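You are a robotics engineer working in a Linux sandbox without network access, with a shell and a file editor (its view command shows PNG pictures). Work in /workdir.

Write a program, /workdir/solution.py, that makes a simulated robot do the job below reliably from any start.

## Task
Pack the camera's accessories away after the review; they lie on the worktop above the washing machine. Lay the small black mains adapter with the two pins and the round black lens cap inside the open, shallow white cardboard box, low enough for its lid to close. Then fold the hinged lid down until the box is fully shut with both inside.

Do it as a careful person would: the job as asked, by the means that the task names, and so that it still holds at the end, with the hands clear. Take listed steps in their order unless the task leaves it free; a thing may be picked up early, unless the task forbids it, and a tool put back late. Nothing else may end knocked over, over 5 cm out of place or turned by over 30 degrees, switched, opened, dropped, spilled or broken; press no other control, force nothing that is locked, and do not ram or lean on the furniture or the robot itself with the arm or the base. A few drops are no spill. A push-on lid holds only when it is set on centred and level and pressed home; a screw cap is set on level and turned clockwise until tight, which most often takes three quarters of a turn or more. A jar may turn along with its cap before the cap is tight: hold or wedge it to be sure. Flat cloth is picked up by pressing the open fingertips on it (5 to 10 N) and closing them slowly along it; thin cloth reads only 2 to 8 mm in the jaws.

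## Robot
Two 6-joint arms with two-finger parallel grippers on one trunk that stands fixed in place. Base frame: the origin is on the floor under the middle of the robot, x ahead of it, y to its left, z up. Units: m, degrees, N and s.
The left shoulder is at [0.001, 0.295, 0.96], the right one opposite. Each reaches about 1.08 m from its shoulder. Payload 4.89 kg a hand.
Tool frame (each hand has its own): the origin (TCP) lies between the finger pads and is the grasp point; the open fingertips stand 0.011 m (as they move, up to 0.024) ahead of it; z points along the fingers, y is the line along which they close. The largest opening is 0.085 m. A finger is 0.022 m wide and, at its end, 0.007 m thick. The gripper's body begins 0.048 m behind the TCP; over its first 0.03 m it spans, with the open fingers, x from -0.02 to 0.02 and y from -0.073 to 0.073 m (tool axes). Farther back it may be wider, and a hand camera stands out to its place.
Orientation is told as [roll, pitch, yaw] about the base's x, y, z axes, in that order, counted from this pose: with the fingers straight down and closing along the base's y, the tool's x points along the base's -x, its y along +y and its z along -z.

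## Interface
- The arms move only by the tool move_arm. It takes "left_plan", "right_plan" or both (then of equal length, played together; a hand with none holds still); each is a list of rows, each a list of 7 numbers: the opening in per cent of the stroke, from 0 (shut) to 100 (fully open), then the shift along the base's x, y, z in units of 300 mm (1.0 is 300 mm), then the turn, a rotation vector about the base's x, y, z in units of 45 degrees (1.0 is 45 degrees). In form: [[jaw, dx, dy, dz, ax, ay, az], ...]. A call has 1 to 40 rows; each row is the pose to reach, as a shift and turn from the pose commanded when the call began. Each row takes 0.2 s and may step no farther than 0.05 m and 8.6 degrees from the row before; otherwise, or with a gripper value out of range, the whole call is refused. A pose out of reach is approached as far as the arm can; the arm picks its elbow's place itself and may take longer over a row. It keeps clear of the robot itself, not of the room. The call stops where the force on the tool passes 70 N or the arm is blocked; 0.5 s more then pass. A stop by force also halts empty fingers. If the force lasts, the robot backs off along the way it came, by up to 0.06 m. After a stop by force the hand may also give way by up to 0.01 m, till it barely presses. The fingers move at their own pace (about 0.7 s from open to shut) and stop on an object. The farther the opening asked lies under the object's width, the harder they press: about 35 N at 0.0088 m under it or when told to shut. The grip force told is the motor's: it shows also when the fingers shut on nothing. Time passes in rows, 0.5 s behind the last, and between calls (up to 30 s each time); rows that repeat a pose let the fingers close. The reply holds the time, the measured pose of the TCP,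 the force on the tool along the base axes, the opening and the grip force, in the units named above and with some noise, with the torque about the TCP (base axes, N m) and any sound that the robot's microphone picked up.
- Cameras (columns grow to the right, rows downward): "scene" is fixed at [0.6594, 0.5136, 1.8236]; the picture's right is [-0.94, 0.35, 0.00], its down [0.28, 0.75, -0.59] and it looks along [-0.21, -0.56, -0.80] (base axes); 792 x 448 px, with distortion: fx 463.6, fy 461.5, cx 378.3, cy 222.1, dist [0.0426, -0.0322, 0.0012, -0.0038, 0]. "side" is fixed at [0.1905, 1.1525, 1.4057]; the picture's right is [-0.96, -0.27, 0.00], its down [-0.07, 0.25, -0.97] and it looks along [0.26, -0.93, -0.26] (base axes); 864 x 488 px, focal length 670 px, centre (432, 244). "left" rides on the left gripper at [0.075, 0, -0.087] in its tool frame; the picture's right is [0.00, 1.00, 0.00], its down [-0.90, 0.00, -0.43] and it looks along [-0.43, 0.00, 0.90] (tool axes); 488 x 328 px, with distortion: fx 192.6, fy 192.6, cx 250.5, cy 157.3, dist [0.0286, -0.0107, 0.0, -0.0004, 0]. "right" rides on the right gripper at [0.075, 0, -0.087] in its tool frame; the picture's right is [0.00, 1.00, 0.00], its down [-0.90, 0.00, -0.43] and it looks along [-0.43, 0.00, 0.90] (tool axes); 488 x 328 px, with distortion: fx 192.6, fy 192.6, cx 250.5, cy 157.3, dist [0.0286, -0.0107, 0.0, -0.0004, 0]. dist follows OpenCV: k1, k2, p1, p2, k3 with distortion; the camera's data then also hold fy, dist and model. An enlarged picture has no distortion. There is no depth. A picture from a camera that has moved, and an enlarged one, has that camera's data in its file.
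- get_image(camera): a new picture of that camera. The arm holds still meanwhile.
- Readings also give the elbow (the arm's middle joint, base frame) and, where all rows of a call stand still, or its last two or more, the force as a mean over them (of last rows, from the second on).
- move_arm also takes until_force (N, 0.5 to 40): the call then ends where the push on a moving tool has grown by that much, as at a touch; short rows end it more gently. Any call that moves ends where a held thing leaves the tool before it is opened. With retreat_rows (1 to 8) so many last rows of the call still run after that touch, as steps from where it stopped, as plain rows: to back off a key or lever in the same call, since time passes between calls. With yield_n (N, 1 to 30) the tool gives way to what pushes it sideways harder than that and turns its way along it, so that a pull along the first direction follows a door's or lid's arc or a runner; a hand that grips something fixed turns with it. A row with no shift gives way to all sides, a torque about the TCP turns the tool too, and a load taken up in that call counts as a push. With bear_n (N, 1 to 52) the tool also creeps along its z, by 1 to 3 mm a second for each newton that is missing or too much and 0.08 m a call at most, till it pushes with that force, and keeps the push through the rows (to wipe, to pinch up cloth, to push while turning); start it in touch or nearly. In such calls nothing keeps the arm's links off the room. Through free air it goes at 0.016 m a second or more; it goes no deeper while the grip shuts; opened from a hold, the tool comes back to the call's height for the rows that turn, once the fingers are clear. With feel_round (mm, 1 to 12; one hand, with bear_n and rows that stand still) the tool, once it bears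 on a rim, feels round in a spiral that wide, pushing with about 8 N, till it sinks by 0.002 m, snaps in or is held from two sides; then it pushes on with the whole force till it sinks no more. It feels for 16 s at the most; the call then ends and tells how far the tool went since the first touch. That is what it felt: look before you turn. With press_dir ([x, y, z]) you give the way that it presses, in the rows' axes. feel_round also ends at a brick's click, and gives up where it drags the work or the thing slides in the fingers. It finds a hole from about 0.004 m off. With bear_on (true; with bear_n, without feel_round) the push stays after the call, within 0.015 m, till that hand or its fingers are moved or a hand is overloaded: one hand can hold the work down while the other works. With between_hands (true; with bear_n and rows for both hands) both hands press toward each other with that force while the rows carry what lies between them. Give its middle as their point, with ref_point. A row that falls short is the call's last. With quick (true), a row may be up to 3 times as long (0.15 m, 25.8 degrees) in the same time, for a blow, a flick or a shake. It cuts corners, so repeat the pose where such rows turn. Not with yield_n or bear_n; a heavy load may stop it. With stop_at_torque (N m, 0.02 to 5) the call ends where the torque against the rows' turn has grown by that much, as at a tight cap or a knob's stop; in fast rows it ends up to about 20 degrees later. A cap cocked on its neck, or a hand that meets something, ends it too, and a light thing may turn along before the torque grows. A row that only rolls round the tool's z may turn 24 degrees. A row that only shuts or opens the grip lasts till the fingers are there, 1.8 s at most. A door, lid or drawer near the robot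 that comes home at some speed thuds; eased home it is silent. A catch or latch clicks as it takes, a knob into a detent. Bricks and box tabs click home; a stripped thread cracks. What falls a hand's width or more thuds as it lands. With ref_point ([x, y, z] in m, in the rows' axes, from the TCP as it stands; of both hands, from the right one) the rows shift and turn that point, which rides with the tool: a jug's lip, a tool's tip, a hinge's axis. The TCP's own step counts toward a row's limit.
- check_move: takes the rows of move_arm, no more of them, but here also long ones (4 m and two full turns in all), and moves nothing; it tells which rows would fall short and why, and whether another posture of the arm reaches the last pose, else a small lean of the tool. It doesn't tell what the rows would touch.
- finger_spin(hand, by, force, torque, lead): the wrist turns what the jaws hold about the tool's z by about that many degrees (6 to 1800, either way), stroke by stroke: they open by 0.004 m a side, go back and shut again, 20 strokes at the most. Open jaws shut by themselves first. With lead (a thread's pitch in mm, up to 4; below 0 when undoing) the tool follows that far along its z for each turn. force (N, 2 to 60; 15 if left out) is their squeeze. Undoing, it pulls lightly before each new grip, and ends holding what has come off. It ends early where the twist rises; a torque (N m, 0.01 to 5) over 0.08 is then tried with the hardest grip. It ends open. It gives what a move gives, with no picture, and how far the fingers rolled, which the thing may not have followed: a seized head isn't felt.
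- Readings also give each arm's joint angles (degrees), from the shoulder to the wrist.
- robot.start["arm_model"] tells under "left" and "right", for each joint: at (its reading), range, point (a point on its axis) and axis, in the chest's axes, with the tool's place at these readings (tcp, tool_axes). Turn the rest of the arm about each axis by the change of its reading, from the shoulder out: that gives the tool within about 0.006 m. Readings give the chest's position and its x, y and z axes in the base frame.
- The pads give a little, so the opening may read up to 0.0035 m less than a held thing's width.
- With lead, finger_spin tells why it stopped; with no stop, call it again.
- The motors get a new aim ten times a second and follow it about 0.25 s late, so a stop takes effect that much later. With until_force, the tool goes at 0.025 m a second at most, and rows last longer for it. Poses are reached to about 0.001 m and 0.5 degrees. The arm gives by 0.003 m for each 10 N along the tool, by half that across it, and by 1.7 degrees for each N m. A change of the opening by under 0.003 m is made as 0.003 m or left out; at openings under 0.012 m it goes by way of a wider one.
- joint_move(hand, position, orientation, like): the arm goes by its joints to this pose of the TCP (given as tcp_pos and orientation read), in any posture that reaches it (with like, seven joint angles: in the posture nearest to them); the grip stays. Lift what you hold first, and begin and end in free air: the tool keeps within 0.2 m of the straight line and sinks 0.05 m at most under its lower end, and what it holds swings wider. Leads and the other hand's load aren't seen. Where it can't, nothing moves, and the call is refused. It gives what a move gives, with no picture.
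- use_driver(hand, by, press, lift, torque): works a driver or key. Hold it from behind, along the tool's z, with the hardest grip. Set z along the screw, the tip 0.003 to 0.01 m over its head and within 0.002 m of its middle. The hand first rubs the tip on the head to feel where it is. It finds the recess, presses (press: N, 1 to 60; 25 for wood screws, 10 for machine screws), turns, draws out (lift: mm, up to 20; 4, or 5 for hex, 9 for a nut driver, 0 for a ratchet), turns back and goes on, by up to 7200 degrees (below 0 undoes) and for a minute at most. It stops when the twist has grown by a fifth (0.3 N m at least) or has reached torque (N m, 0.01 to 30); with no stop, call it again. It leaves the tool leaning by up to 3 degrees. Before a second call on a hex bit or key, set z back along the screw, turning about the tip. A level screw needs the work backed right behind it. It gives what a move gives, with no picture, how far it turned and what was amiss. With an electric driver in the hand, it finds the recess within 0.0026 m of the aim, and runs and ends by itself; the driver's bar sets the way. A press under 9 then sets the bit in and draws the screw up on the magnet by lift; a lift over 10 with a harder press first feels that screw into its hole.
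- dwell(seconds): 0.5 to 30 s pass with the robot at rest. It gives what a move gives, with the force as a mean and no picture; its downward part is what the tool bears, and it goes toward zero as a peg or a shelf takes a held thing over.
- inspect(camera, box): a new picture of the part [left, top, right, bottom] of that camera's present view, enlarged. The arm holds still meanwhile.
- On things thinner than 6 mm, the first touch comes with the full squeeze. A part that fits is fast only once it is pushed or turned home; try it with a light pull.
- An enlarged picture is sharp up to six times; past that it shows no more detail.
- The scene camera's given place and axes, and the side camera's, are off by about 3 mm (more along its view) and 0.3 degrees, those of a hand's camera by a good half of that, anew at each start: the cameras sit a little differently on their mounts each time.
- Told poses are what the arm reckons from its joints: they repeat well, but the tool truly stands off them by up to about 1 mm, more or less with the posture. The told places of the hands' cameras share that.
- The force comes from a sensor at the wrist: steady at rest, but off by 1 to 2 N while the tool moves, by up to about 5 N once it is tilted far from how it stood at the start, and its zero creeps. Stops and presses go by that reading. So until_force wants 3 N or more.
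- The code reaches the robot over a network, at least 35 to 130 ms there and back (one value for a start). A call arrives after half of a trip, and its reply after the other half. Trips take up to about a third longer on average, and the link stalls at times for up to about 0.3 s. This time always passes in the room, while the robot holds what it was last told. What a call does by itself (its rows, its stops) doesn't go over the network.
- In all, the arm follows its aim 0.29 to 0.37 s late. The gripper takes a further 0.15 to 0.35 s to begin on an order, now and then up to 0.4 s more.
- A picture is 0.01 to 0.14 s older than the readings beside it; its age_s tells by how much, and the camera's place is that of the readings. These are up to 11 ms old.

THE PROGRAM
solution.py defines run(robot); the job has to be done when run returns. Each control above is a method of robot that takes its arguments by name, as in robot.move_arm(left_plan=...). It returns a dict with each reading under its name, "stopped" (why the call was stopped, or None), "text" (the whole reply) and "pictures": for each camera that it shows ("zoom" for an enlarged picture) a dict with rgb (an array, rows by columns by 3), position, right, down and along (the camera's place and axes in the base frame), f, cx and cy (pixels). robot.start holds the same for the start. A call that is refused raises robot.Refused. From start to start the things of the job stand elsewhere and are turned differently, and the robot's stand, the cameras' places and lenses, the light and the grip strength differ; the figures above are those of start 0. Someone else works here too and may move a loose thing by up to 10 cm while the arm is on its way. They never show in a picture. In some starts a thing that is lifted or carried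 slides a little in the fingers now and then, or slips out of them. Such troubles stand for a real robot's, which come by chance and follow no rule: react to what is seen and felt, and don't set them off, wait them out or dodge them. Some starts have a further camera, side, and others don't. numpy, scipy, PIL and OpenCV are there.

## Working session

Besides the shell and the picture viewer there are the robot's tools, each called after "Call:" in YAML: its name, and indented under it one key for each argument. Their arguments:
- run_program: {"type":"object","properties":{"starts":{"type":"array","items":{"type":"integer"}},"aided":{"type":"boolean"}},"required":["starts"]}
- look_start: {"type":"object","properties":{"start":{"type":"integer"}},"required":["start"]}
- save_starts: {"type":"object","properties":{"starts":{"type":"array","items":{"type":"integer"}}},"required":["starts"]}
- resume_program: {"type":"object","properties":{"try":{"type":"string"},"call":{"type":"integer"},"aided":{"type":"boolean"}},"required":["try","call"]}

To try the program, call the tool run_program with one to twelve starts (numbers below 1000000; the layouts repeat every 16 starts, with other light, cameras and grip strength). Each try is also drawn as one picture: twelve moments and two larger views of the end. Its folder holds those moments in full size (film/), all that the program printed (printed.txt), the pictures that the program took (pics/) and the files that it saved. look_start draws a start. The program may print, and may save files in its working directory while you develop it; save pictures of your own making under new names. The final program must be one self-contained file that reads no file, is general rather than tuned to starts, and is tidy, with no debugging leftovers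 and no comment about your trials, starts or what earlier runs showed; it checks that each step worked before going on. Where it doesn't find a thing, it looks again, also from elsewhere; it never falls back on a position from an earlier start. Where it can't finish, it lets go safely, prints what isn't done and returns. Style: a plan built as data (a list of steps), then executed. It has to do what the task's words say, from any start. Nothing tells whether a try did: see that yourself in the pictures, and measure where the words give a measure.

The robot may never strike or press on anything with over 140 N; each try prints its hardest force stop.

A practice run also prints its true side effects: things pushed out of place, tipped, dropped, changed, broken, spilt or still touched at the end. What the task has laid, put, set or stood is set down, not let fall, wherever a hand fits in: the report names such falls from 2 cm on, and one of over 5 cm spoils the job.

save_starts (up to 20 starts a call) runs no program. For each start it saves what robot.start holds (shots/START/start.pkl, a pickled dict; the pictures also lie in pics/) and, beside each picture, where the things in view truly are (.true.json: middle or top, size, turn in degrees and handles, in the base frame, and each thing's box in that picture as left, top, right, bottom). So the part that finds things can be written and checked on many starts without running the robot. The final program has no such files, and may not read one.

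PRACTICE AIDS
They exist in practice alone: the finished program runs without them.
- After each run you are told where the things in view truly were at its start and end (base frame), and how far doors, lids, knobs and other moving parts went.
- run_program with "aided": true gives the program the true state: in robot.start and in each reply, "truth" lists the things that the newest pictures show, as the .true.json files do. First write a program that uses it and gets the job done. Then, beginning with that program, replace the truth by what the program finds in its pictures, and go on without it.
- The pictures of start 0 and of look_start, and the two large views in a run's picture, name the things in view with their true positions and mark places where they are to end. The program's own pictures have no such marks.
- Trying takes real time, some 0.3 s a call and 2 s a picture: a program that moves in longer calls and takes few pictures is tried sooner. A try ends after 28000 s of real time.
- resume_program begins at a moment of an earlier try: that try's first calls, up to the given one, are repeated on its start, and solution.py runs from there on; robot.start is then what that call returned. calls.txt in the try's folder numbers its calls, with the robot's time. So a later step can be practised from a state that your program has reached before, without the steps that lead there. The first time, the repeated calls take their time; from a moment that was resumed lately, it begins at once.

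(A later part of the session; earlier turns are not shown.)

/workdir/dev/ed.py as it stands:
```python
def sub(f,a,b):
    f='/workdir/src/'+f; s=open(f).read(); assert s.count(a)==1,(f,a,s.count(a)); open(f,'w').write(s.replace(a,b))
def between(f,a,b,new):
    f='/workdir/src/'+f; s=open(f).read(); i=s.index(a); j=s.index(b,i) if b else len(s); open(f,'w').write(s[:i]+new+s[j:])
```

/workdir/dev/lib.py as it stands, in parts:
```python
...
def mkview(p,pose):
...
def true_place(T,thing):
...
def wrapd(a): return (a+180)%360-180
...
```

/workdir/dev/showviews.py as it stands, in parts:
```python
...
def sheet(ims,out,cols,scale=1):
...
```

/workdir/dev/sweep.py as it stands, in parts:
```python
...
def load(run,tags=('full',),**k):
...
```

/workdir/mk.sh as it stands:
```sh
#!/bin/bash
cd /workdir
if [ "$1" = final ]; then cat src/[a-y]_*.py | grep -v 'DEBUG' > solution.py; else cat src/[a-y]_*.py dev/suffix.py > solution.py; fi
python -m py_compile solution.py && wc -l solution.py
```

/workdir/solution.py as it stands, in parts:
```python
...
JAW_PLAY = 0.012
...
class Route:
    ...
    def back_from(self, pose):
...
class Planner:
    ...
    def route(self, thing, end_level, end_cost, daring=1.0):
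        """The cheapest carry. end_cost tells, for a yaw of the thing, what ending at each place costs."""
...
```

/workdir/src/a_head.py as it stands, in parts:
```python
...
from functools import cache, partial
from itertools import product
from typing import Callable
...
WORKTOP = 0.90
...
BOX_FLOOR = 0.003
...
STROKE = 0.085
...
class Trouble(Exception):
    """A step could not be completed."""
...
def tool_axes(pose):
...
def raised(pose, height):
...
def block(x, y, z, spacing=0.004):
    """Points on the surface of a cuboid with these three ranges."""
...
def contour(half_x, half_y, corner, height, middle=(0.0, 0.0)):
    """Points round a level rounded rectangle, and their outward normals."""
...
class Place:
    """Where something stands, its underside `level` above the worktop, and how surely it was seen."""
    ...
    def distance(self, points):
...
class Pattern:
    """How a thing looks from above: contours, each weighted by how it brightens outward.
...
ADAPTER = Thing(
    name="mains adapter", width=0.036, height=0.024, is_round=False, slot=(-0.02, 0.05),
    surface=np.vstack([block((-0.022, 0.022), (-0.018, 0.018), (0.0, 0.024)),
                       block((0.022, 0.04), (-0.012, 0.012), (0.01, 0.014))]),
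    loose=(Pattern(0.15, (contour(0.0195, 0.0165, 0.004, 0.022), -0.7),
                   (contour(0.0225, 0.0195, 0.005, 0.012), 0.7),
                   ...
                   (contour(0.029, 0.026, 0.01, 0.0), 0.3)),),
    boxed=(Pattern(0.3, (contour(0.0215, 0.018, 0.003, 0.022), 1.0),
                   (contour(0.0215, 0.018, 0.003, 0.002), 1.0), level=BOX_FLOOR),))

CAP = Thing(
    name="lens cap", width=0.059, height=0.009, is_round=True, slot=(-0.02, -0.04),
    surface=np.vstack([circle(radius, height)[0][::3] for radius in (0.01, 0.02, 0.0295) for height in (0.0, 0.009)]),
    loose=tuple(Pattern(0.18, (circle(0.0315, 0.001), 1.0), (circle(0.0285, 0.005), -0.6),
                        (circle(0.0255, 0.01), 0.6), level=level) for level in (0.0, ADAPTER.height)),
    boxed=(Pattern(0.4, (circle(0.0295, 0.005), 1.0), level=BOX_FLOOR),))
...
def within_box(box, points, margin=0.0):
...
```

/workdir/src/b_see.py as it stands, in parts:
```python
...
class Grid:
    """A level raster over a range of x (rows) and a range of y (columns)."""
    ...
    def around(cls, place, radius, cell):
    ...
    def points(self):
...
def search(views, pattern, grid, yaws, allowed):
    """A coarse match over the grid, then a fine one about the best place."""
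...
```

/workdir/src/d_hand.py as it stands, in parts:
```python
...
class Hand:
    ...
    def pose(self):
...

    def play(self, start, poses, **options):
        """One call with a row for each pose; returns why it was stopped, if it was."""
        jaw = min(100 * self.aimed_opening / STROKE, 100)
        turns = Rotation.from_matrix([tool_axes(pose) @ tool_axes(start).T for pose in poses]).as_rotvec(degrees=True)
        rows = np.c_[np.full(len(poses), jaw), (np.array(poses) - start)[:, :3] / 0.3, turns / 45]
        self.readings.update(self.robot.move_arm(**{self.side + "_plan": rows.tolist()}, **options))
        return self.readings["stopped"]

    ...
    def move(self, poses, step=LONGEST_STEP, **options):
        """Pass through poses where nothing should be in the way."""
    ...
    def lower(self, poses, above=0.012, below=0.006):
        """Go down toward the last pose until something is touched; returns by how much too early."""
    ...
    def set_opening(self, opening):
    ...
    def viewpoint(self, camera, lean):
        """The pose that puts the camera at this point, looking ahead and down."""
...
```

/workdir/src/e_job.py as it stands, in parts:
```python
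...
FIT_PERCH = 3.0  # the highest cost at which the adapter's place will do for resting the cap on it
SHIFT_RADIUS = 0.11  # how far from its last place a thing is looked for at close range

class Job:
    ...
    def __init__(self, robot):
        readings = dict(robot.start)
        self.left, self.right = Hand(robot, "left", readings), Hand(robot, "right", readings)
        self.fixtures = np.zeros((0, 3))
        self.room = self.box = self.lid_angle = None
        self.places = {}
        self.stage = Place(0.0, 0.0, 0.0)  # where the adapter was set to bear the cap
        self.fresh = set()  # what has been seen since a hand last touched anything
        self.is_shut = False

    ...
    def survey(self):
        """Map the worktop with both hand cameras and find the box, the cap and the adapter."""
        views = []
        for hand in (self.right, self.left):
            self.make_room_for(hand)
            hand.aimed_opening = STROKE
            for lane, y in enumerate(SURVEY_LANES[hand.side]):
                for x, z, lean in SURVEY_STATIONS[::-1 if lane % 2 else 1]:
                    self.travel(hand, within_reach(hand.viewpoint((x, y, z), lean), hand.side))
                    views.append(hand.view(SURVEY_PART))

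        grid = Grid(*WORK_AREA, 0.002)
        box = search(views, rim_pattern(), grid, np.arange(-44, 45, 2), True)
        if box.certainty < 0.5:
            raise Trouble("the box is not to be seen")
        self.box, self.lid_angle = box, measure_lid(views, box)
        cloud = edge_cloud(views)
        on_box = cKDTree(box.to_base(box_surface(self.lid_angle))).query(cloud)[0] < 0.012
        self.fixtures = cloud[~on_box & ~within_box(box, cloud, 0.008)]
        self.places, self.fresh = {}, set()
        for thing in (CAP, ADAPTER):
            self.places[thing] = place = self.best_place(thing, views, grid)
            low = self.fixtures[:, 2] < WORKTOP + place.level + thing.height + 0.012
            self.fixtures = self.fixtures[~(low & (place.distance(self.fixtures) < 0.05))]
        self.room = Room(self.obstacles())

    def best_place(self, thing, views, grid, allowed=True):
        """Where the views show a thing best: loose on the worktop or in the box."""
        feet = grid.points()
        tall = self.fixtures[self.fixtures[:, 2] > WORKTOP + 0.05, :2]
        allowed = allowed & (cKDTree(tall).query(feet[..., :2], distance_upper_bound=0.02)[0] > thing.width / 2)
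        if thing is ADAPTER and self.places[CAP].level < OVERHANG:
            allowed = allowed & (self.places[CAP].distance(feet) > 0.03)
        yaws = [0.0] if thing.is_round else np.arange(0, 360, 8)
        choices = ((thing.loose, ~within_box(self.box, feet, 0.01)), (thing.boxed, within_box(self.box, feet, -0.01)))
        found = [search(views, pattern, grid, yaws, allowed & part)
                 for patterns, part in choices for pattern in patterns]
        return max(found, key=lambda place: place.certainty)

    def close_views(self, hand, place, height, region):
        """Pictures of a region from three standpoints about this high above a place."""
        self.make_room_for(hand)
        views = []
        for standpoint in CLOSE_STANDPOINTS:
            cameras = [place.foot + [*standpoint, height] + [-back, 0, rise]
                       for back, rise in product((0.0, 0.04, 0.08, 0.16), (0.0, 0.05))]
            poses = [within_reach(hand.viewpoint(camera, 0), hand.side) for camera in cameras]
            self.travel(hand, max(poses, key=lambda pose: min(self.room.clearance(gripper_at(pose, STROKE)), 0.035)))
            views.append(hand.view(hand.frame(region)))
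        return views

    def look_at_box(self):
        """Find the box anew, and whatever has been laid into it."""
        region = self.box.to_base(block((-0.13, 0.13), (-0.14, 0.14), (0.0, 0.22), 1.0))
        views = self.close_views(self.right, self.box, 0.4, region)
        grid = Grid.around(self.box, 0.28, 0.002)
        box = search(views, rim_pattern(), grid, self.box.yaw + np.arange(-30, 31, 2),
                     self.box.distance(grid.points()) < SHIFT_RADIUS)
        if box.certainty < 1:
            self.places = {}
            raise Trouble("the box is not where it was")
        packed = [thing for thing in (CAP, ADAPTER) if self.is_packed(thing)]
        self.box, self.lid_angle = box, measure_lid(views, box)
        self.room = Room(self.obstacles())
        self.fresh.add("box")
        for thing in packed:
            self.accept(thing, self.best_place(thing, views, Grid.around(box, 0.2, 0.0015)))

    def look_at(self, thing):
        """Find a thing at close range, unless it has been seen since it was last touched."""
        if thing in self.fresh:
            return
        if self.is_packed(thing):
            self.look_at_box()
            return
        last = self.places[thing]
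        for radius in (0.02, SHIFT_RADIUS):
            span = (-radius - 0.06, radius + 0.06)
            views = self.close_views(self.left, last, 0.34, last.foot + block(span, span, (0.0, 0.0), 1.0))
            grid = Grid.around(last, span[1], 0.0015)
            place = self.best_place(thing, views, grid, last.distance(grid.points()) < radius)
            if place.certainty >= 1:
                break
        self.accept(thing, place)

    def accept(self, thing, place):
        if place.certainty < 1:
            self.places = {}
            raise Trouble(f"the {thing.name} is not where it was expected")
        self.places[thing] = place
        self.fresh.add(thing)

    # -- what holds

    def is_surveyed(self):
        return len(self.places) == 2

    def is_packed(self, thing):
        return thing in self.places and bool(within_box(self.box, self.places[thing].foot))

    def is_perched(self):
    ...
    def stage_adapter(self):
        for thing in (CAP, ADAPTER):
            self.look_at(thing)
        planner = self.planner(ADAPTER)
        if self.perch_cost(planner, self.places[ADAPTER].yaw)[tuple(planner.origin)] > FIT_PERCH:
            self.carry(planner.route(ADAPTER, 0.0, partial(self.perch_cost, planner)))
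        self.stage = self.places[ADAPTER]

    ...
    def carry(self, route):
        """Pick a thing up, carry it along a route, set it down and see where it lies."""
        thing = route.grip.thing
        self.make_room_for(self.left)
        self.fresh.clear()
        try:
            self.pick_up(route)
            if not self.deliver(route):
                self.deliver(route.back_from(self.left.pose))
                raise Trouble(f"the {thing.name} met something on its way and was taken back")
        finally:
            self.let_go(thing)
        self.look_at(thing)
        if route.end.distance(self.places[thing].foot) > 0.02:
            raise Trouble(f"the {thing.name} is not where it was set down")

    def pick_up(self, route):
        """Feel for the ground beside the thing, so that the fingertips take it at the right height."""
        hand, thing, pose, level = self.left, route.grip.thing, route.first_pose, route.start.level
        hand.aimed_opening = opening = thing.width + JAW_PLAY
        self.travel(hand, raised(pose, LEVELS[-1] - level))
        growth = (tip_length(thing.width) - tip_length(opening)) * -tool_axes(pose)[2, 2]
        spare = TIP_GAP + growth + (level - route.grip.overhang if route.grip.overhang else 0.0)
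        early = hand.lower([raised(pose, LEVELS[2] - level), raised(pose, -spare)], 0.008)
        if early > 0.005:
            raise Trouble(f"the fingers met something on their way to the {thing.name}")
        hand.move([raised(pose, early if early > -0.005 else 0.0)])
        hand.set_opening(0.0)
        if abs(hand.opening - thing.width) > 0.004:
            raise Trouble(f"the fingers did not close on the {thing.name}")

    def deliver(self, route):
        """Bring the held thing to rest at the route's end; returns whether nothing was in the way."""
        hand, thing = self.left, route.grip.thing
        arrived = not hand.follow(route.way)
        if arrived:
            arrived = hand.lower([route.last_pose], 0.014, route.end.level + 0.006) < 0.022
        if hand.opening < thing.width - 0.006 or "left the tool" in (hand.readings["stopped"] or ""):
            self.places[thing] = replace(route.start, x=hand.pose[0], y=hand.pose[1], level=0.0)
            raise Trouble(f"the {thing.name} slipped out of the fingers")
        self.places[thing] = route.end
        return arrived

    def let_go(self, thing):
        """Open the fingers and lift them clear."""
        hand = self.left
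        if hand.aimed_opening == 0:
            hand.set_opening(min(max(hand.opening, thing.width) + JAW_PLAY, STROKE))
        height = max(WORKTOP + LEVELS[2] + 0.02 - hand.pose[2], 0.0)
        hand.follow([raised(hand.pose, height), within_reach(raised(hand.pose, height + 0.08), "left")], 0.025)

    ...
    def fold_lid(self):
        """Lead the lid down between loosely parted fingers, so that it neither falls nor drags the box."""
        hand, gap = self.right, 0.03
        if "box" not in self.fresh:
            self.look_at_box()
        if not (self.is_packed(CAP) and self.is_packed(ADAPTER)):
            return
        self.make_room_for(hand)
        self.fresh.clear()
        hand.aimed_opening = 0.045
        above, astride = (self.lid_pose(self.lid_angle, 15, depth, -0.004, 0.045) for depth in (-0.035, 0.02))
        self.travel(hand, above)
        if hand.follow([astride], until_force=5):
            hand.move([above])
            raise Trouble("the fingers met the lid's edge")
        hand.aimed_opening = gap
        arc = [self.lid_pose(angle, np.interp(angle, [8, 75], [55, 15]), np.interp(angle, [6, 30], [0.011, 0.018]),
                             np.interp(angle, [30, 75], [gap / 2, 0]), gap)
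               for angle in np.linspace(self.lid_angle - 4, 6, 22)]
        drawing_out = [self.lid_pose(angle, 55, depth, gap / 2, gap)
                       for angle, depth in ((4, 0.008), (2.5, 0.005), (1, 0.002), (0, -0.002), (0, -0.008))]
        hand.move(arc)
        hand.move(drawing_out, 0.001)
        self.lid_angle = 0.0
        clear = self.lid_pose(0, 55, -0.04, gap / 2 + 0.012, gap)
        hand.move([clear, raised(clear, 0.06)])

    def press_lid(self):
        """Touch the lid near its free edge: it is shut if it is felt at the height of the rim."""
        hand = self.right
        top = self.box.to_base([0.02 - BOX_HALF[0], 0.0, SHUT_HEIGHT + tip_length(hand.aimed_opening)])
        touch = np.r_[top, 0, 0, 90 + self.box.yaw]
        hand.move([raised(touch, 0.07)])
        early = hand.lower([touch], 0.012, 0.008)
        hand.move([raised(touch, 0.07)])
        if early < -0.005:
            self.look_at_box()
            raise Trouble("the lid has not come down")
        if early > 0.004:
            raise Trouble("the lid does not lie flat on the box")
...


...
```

View /workdir/m1.png

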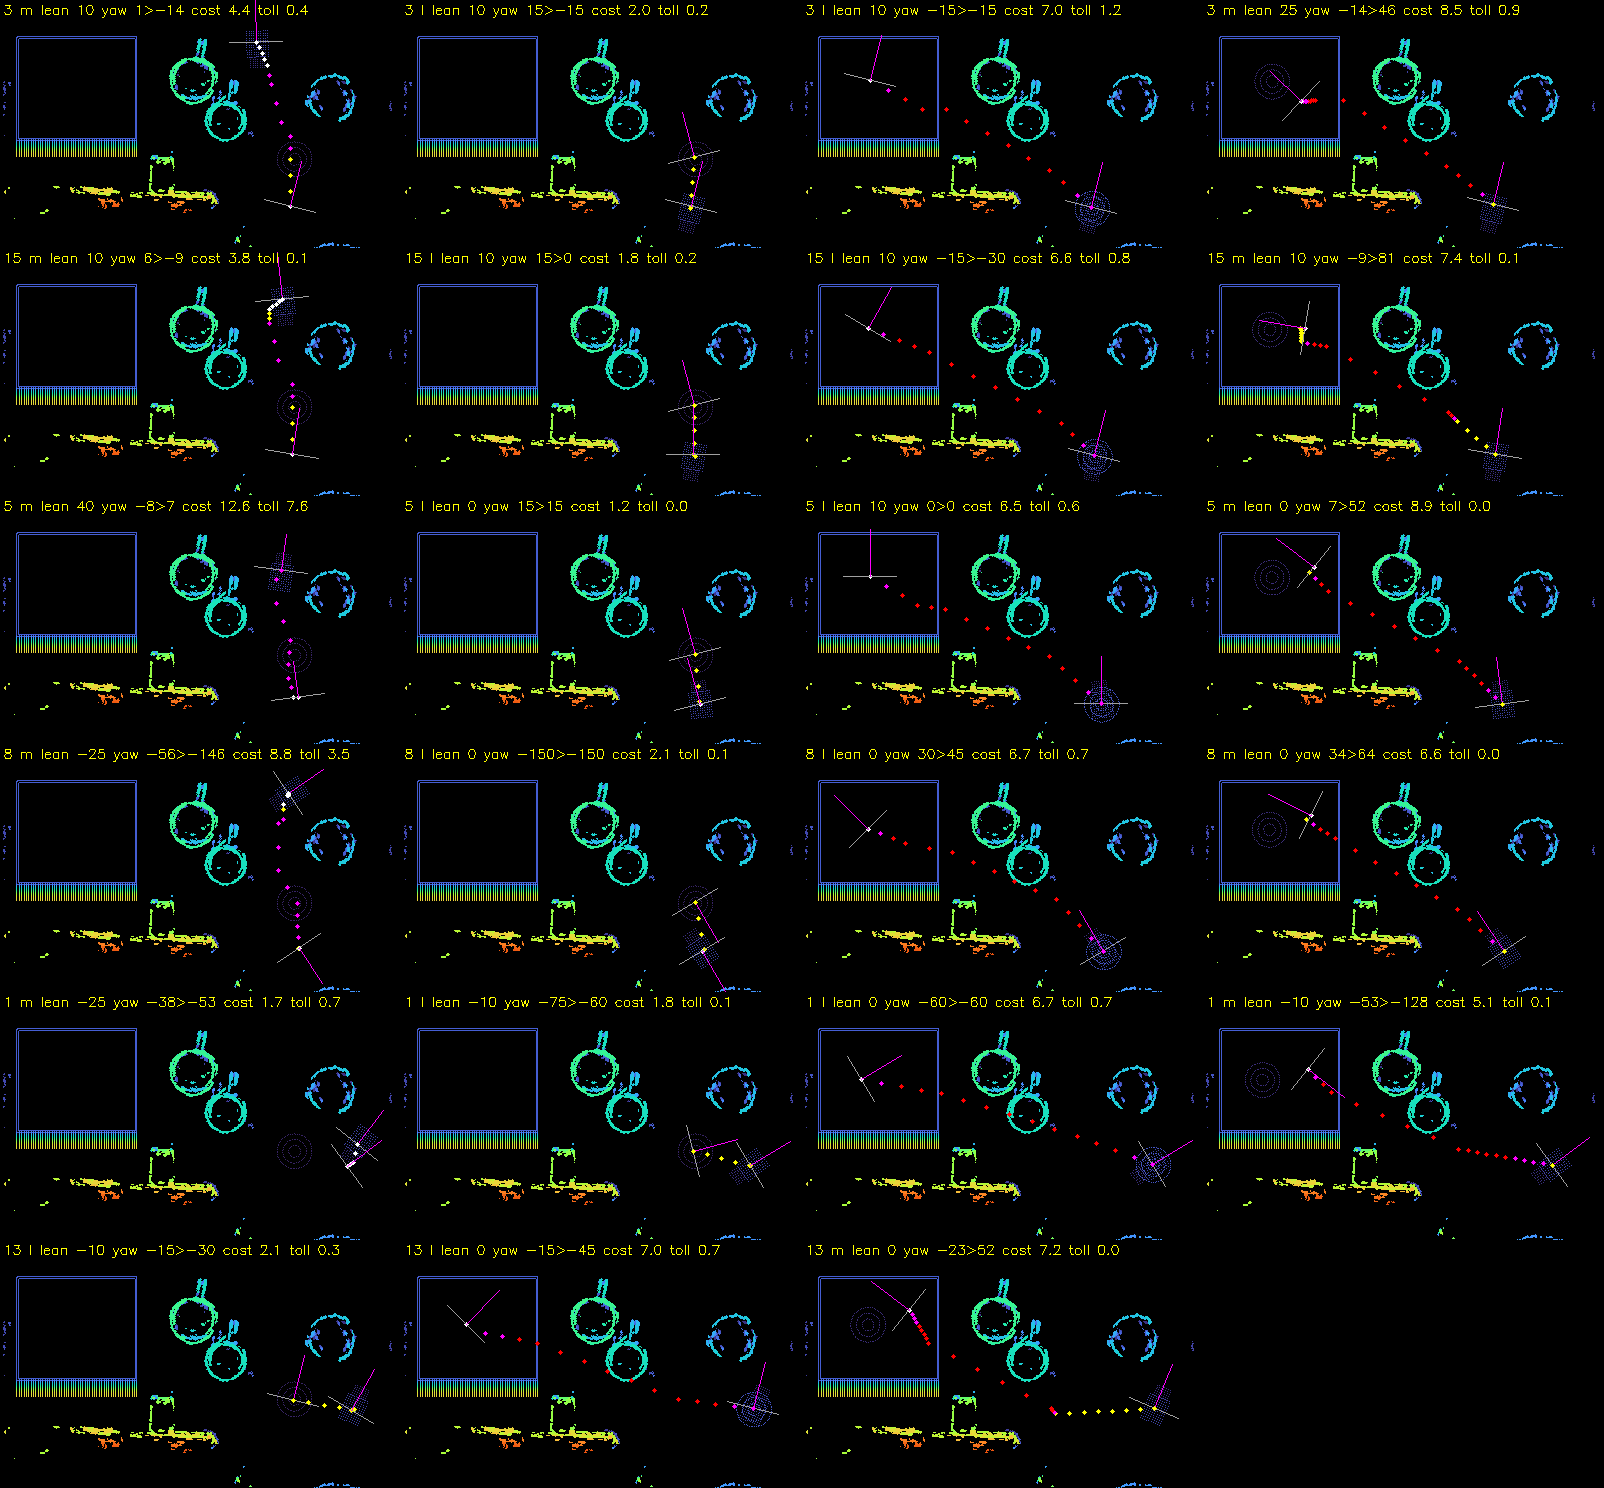

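```bash
cd /workdir && cat > dev/t_boxed.py <<'EOF'
from lib import *
body=[(contour(0.0215, 0.018, 0.003, 0.022), 1.0),(contour(0.0215, 0.018, 0.003, 0.002), 1.0)]
pins=lambda w:[(contour(0.009, 0.0018, 0.0018, 0.012, (0.03, s*0.0095)), w) for s in (1,-1)]
text=lambda w:[(contour(0.011, 0.003, 0.002, 0.024), -w)]
halo=lambda w,r:[(contour(0.0215+r, 0.018+r, 0.003+r, 0.0), w)]
VAR={'base':body,'pins':body+pins(1),'text':body+text(1.5),'pt':body+pins(1)+text(1.5),'pth':body+pins(1)+text(1.5)+halo(1,.008),'h':body+halo(1,.008)}
ims=[]
for run in sys.argv[1:]:
    V,EV=pickle.load(open(f'runs/{run}/looks.pkl','rb'))
    boxes=[e for e in EV if e[0]=='box']
    for e in ([boxes[0],boxes[-1]] if run<'018' or True else boxes):
        T=e[2]; b=Place(*T['camera box inside']['top'][:2],0); g=Grid.around(b,.16,.0015); F=g.points(); t=true_place(T,ADAPTER)
        W=[mkview(*V[n]) for n in e[1]]; out='%s n%2d '%(run,len(W)); inside=within_box(b,t.foot)
        for k,s in VAR.items():
            pat=Pattern(.3,*s,level=BOX_FLOOR); ok=within_box(b,F,-.01)
            q=search(W,pat,g,np.arange(0,360,8),ok&(t.distance(F)>.03)&(true_place(T,CAP).distance(F)>.03))
            p=search(W,pat,g,np.arange(0,360,8),t.distance(F)<.01) if inside else None
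            out+=' %s %s%.2f'%(k,'%.2f(%+.0f)/'%(p.certainty,wrapd(p.yaw-t.yaw)) if p else '',q.certainty)
        print(out,flush=True)
        if inside: ims+=[cv2.resize(V[n][0]['rgb'][...,::-1][:170,120:370],None,fx=2,fy=2) for n in e[1]]
if ims: sheet(ims,'m1.png',3)
EOF
export OMP_NUM_THREADS=1; (python dev/t_boxed.py 016_start0 017_start8 017_start3 > /tmp/a.txt & python dev/t_boxed.py 018_start0 018_start5 018_start13 018_start9 > /tmp/b.txt; wait); cat /tmp/a.txt /tmp/b.txt
```

```text
016_start0 n36  base 1.03 pins 0.85 text 0.80 pt 0.70 pth 0.52 h 0.67
016_start0 n 3  base 1.51(-180)/1.33 pins 1.18(+179)/1.04 text 1.59(-0)/1.18 pt 1.30(-180)/0.96 pth 1.05(-180)/0.80 h 1.17(-50)/0.96
017_start8 n36  base 0.92 pins 0.78 text 0.71 pt 0.62 pth 0.57 h 0.72
017_start8 n 3  base 1.66(+178)/1.31 pins 1.29(+2)/1.00 text 1.78(+180)/1.12 pt 1.41(+0)/0.91 pth 1.16(-9)/0.77 h 1.33(+2)/0.97
017_start3 n36  base 0.85 pins 0.76 text 0.68 pt 0.64 pth 0.65 h 0.80
017_start3 n 3  base 1.77(-1)/1.41 pins 1.37(-4)/1.13 text 1.87(+1)/1.23 pt 1.48(-180)/1.02 pth 1.30(+9)/0.81 h 1.47(+7)/0.98
018_start0 n36  base 1.05 pins 0.86 text 0.83 pt 0.71 pth 0.53 h 0.67
018_start0 n 3  base 1.35 pins 1.08 text 1.06 pt 0.89 pth 0.78 h 0.95
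018_start5 n36  base 1.05 pins 0.85 text 0.85 pt 0.72 pth 0.58 h 0.72
018_start5 n 3  base 1.41 pins 1.12 text 1.09 pt 0.91 pth 0.76 h 0.95
018_start13 n36  base 0.88 pins 0.71 text 0.63 pt 0.53 pth 0.55 h 0.72
018_start13 n 3  base 1.36 pins 1.13 text 1.14 pt 0.98 pth 0.83 h 1.01
018_start9 n36  base 0.74 pins 0.63 text 0.60 pt 0.51 pth 0.60 h 0.76
018_start9 n 3  base 1.35 pins 1.13 text 1.09 pt 0.92 pth 0.82 h 0.98
```

View /workdir/m1.png

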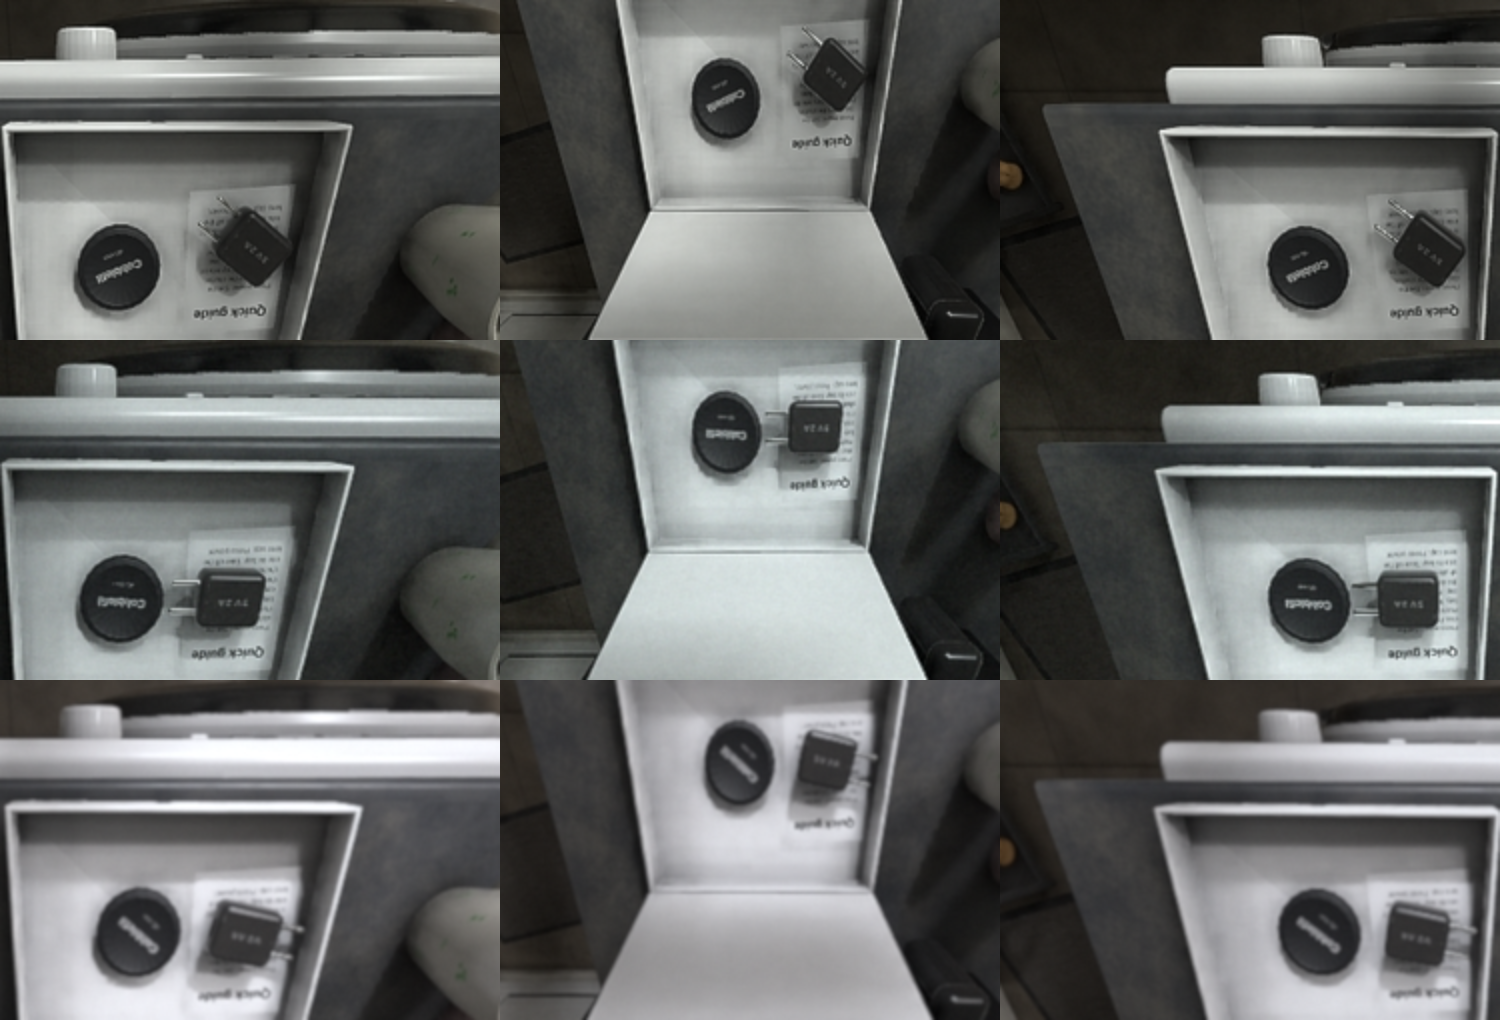

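```bash
cd /workdir && sed -i 's/ok=within_box(b,F,-.01)/ok=within_box(b,F,-.018)/; s/^VAR=.*/VAR={"text":body+text(1.5),"t2":body+text(2.5),"pt":body+pins(.5)+text(2)}/' dev/t_boxed.py; export OMP_NUM_THREADS=1; (python dev/t_boxed.py 016_start0 017_start8 017_start3 > /tmp/a.txt & python dev/t_boxed.py 018_start0 018_start5 018_start13 018_start9 > /tmp/b.txt; wait); cat /tmp/a.txt /tmp/b.txt
```

```text
016_start0 n36  text 0.80 t2 0.70 pt 0.70
016_start0 n 3  text 1.59(-0)/1.18 t2 1.64(-0)/1.10 pt 1.47(-180)/1.03
017_start8 n36  text 0.71 t2 0.56 pt 0.62
017_start8 n 3  text 1.78(+180)/1.12 t2 1.84(+180)/1.05 pt 1.62(-1)/0.98
017_start3 n36  text 0.68 t2 0.60 pt 0.62
017_start3 n 3  text 1.87(+1)/1.23 t2 1.94(+1)/1.14 pt 1.70(-180)/1.08
018_start0 n36  text 0.83 t2 0.73 pt 0.72
018_start0 n 3  text 1.06 t2 0.93 pt 0.91
018_start5 n36  text 0.85 t2 0.76 pt 0.74
018_start5 n 3  text 1.09 t2 0.95 pt 0.91
018_start13 n36  text 0.63 t2 0.51 pt 0.52
018_start13 n 3  text 1.14 t2 1.03 pt 1.01
018_start9 n36  text 0.61 t2 0.54 pt 0.53
018_start9 n 3  text 1.09 t2 1.00 pt 0.95
```

```bash
cd /workdir && cat > /tmp/e4.py <<'EOF'
from ed import *
sub('a_head.py','''    boxed=(Pattern(0.3, (contour(0.0215, 0.018, 0.003, 0.022), 1.0),
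                   (contour(0.0215, 0.018, 0.003, 0.002), 1.0), level=BOX_FLOOR),))''','''    boxed=(Pattern(0.37, (contour(0.0215, 0.018, 0.003, 0.022), 1.0),
                   (contour(0.0215, 0.018, 0.003, 0.002), 1.0),
                   (contour(0.011, 0.003, 0.002, 0.024), -2.5), level=BOX_FLOOR),))''')
sub('a_head.py','from itertools import product','from itertools import cycle, product')
sub('e_job.py','''        self.room = self.box = self.lid_angle = None
''','''        self.room = self.box = self.lid_angle = None
        self.lane_shifts = cycle((0.0, 0.05, -0.05))  # each survey looks from other places than the last
''')
sub('e_job.py','''        views = []
        for hand in (self.right, self.left):''','''        views, shift = [], next(self.lane_shifts)
        for hand in (self.right, self.left):''')
sub('e_job.py','hand.viewpoint((x, y, z), lean)','hand.viewpoint((x, y + shift, z), lean)')
sub('e_job.py','''        choices = ((thing.loose, ~within_box(self.box, feet, 0.01)), (thing.boxed, within_box(self.box, feet, -0.01)))
''','''        choices = ((thing.loose, ~within_box(self.box, feet, 0.01)),
                   (thing.boxed, within_box(self.box, feet, -thing.width / 2)))
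''')
sub('e_job.py','''    def close_views(self''','''    def best_place_near(self, thing, views, radius):
        last = self.places[thing]
        grid = Grid.around(last, radius + 0.06, 0.0015)
        return self.best_place(thing, views, grid, last.distance(grid.points()) < radius)

    def close_views(self''')
sub('e_job.py','''            self.accept(thing, self.best_place(thing, views, Grid.around(box, 0.2, 0.0015)))
''','''            self.accept(thing, (self.best_place_near(thing, views, radius) for radius in SEARCH_RADII))
''')
between('e_job.py','        last = self.places[thing]\n        for radius in (0.02','    # -- what holds','''        last = self.places[thing]

        def sightings():
            for radius in SEARCH_RADII:
                span = (-radius - 0.06, radius + 0.06)
                views = self.close_views(self.left, last, 0.34, last.foot + block(span, span, (0.0, 0.0), 1.0))
                yield self.best_place_near(thing, views, radius)

        self.accept(thing, sightings())

    def accept(self, thing, sightings):
        """Take the first convincing sighting. Without one, the worktop has to be surveyed again."""
        place = next((place for place in sightings if place.certainty >= 1), None)
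        if place is None:
            self.places = {}
            raise Trouble(f"the {thing.name} is not where it was expected")
        self.places[thing] = place
        self.fresh.add(thing)

''')
sub('e_job.py','SHIFT_RADIUS = 0.11  # how far from its last place a thing is looked for at close range','SEARCH_RADII = (0.02, 0.11)  # how far from its last place a thing is looked for, first and then')
sub('e_job.py','< SHIFT_RADIUS)','< SEARCH_RADII[-1])')
between('e_job.py','        self.fresh.clear()\n        try:\n            self.pick_up(route)','        self.look_at(thing)\n        if route.end','''        self.fresh.clear()
        is_down = False
        try:
            self.pick_up(route)
            is_down = self.deliver(route)
            if not is_down:
                is_down = self.deliver(route.back_from(self.left.pose))
                raise Trouble(f"the {thing.name} met something on its way")
        finally:
            self.let_go(thing, is_down)
''')
sub('e_job.py','''        if abs(hand.opening - thing.width) > 0.004:
''','''        if not hand.holds(thing):
''')
sub('e_job.py','''        if hand.opening < thing.width - 0.006 or "left the tool" in (hand.readings["stopped"] or ""):
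''','''        if not hand.holds(thing):
''')
between('e_job.py','    def let_go(','        height = max(','''    def let_go(self, thing, is_down):
        """Open the fingers, though only once what they hold has ground under it, and lift them clear."""
        hand = self.left
        if hand.holds(thing) and not is_down:
            hand.lower([raised(hand.pose, WORKTOP + 0.02 - hand.pose[2])])
        if hand.aimed_opening == 0:
            hand.set_opening(min(max(hand.opening, thing.width) + JAW_PLAY, STROKE))
''')
sub('d_hand.py','''    def play(self''','''    def holds(self, thing):
        return (self.aimed_opening == 0 and abs(self.opening - thing.width) < 0.005
                and "left the tool" not in (self.readings["stopped"] or ""))

    def play(self''')
between('e_job.py','        hand.move(arc)\n','    def press_lid','''        self.lid_angle = 0.0
        try:
            hand.move(arc)
            hand.move(drawing_out, 0.001)
        finally:
            clear = hand.pose - np.r_[tool_axes(hand.pose) @ [0.0, 0.012, 0.032], 0, 0, 0]
            hand.move([clear, raised(clear, 0.06)])

''')
EOF
PYTHONPATH=dev python /tmp/e4.py; ./mk.sh; grep -n "holds\|left the tool" solution.py; grep -h "left the tool" -r runs/0*/printed.txt runs/0*/log.txt runs/0*/calls.txt 2>/dev/null | head -3 | cut -c1-250
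```

```text
1103 solution.py
446:        """The pose that holds the thing level with its foot at this point."""
635:    def holds(self, thing):
637:                and "left the tool" not in (self.readings["stopped"] or ""))
839:    # -- what holds
939:        if not hand.holds(thing):
948:        if not hand.holds(thing):
957:        if hand.holds(thing) and not is_down:
  LOST stopped in row 16 (left hand): the held thing left the tool; the commanded pose is now the measured one [ 0.5964 -0.1599  1.0751] 0.0045
  LOST stopped in row 10 (left hand): the held thing left the tool; the commanded pose is now the measured one [ 0.6405 -0.0443  1.0751] 0.0023
stopped in row 4 (left hand): the held thing left the tool; the commanded pose is now the measured one
```

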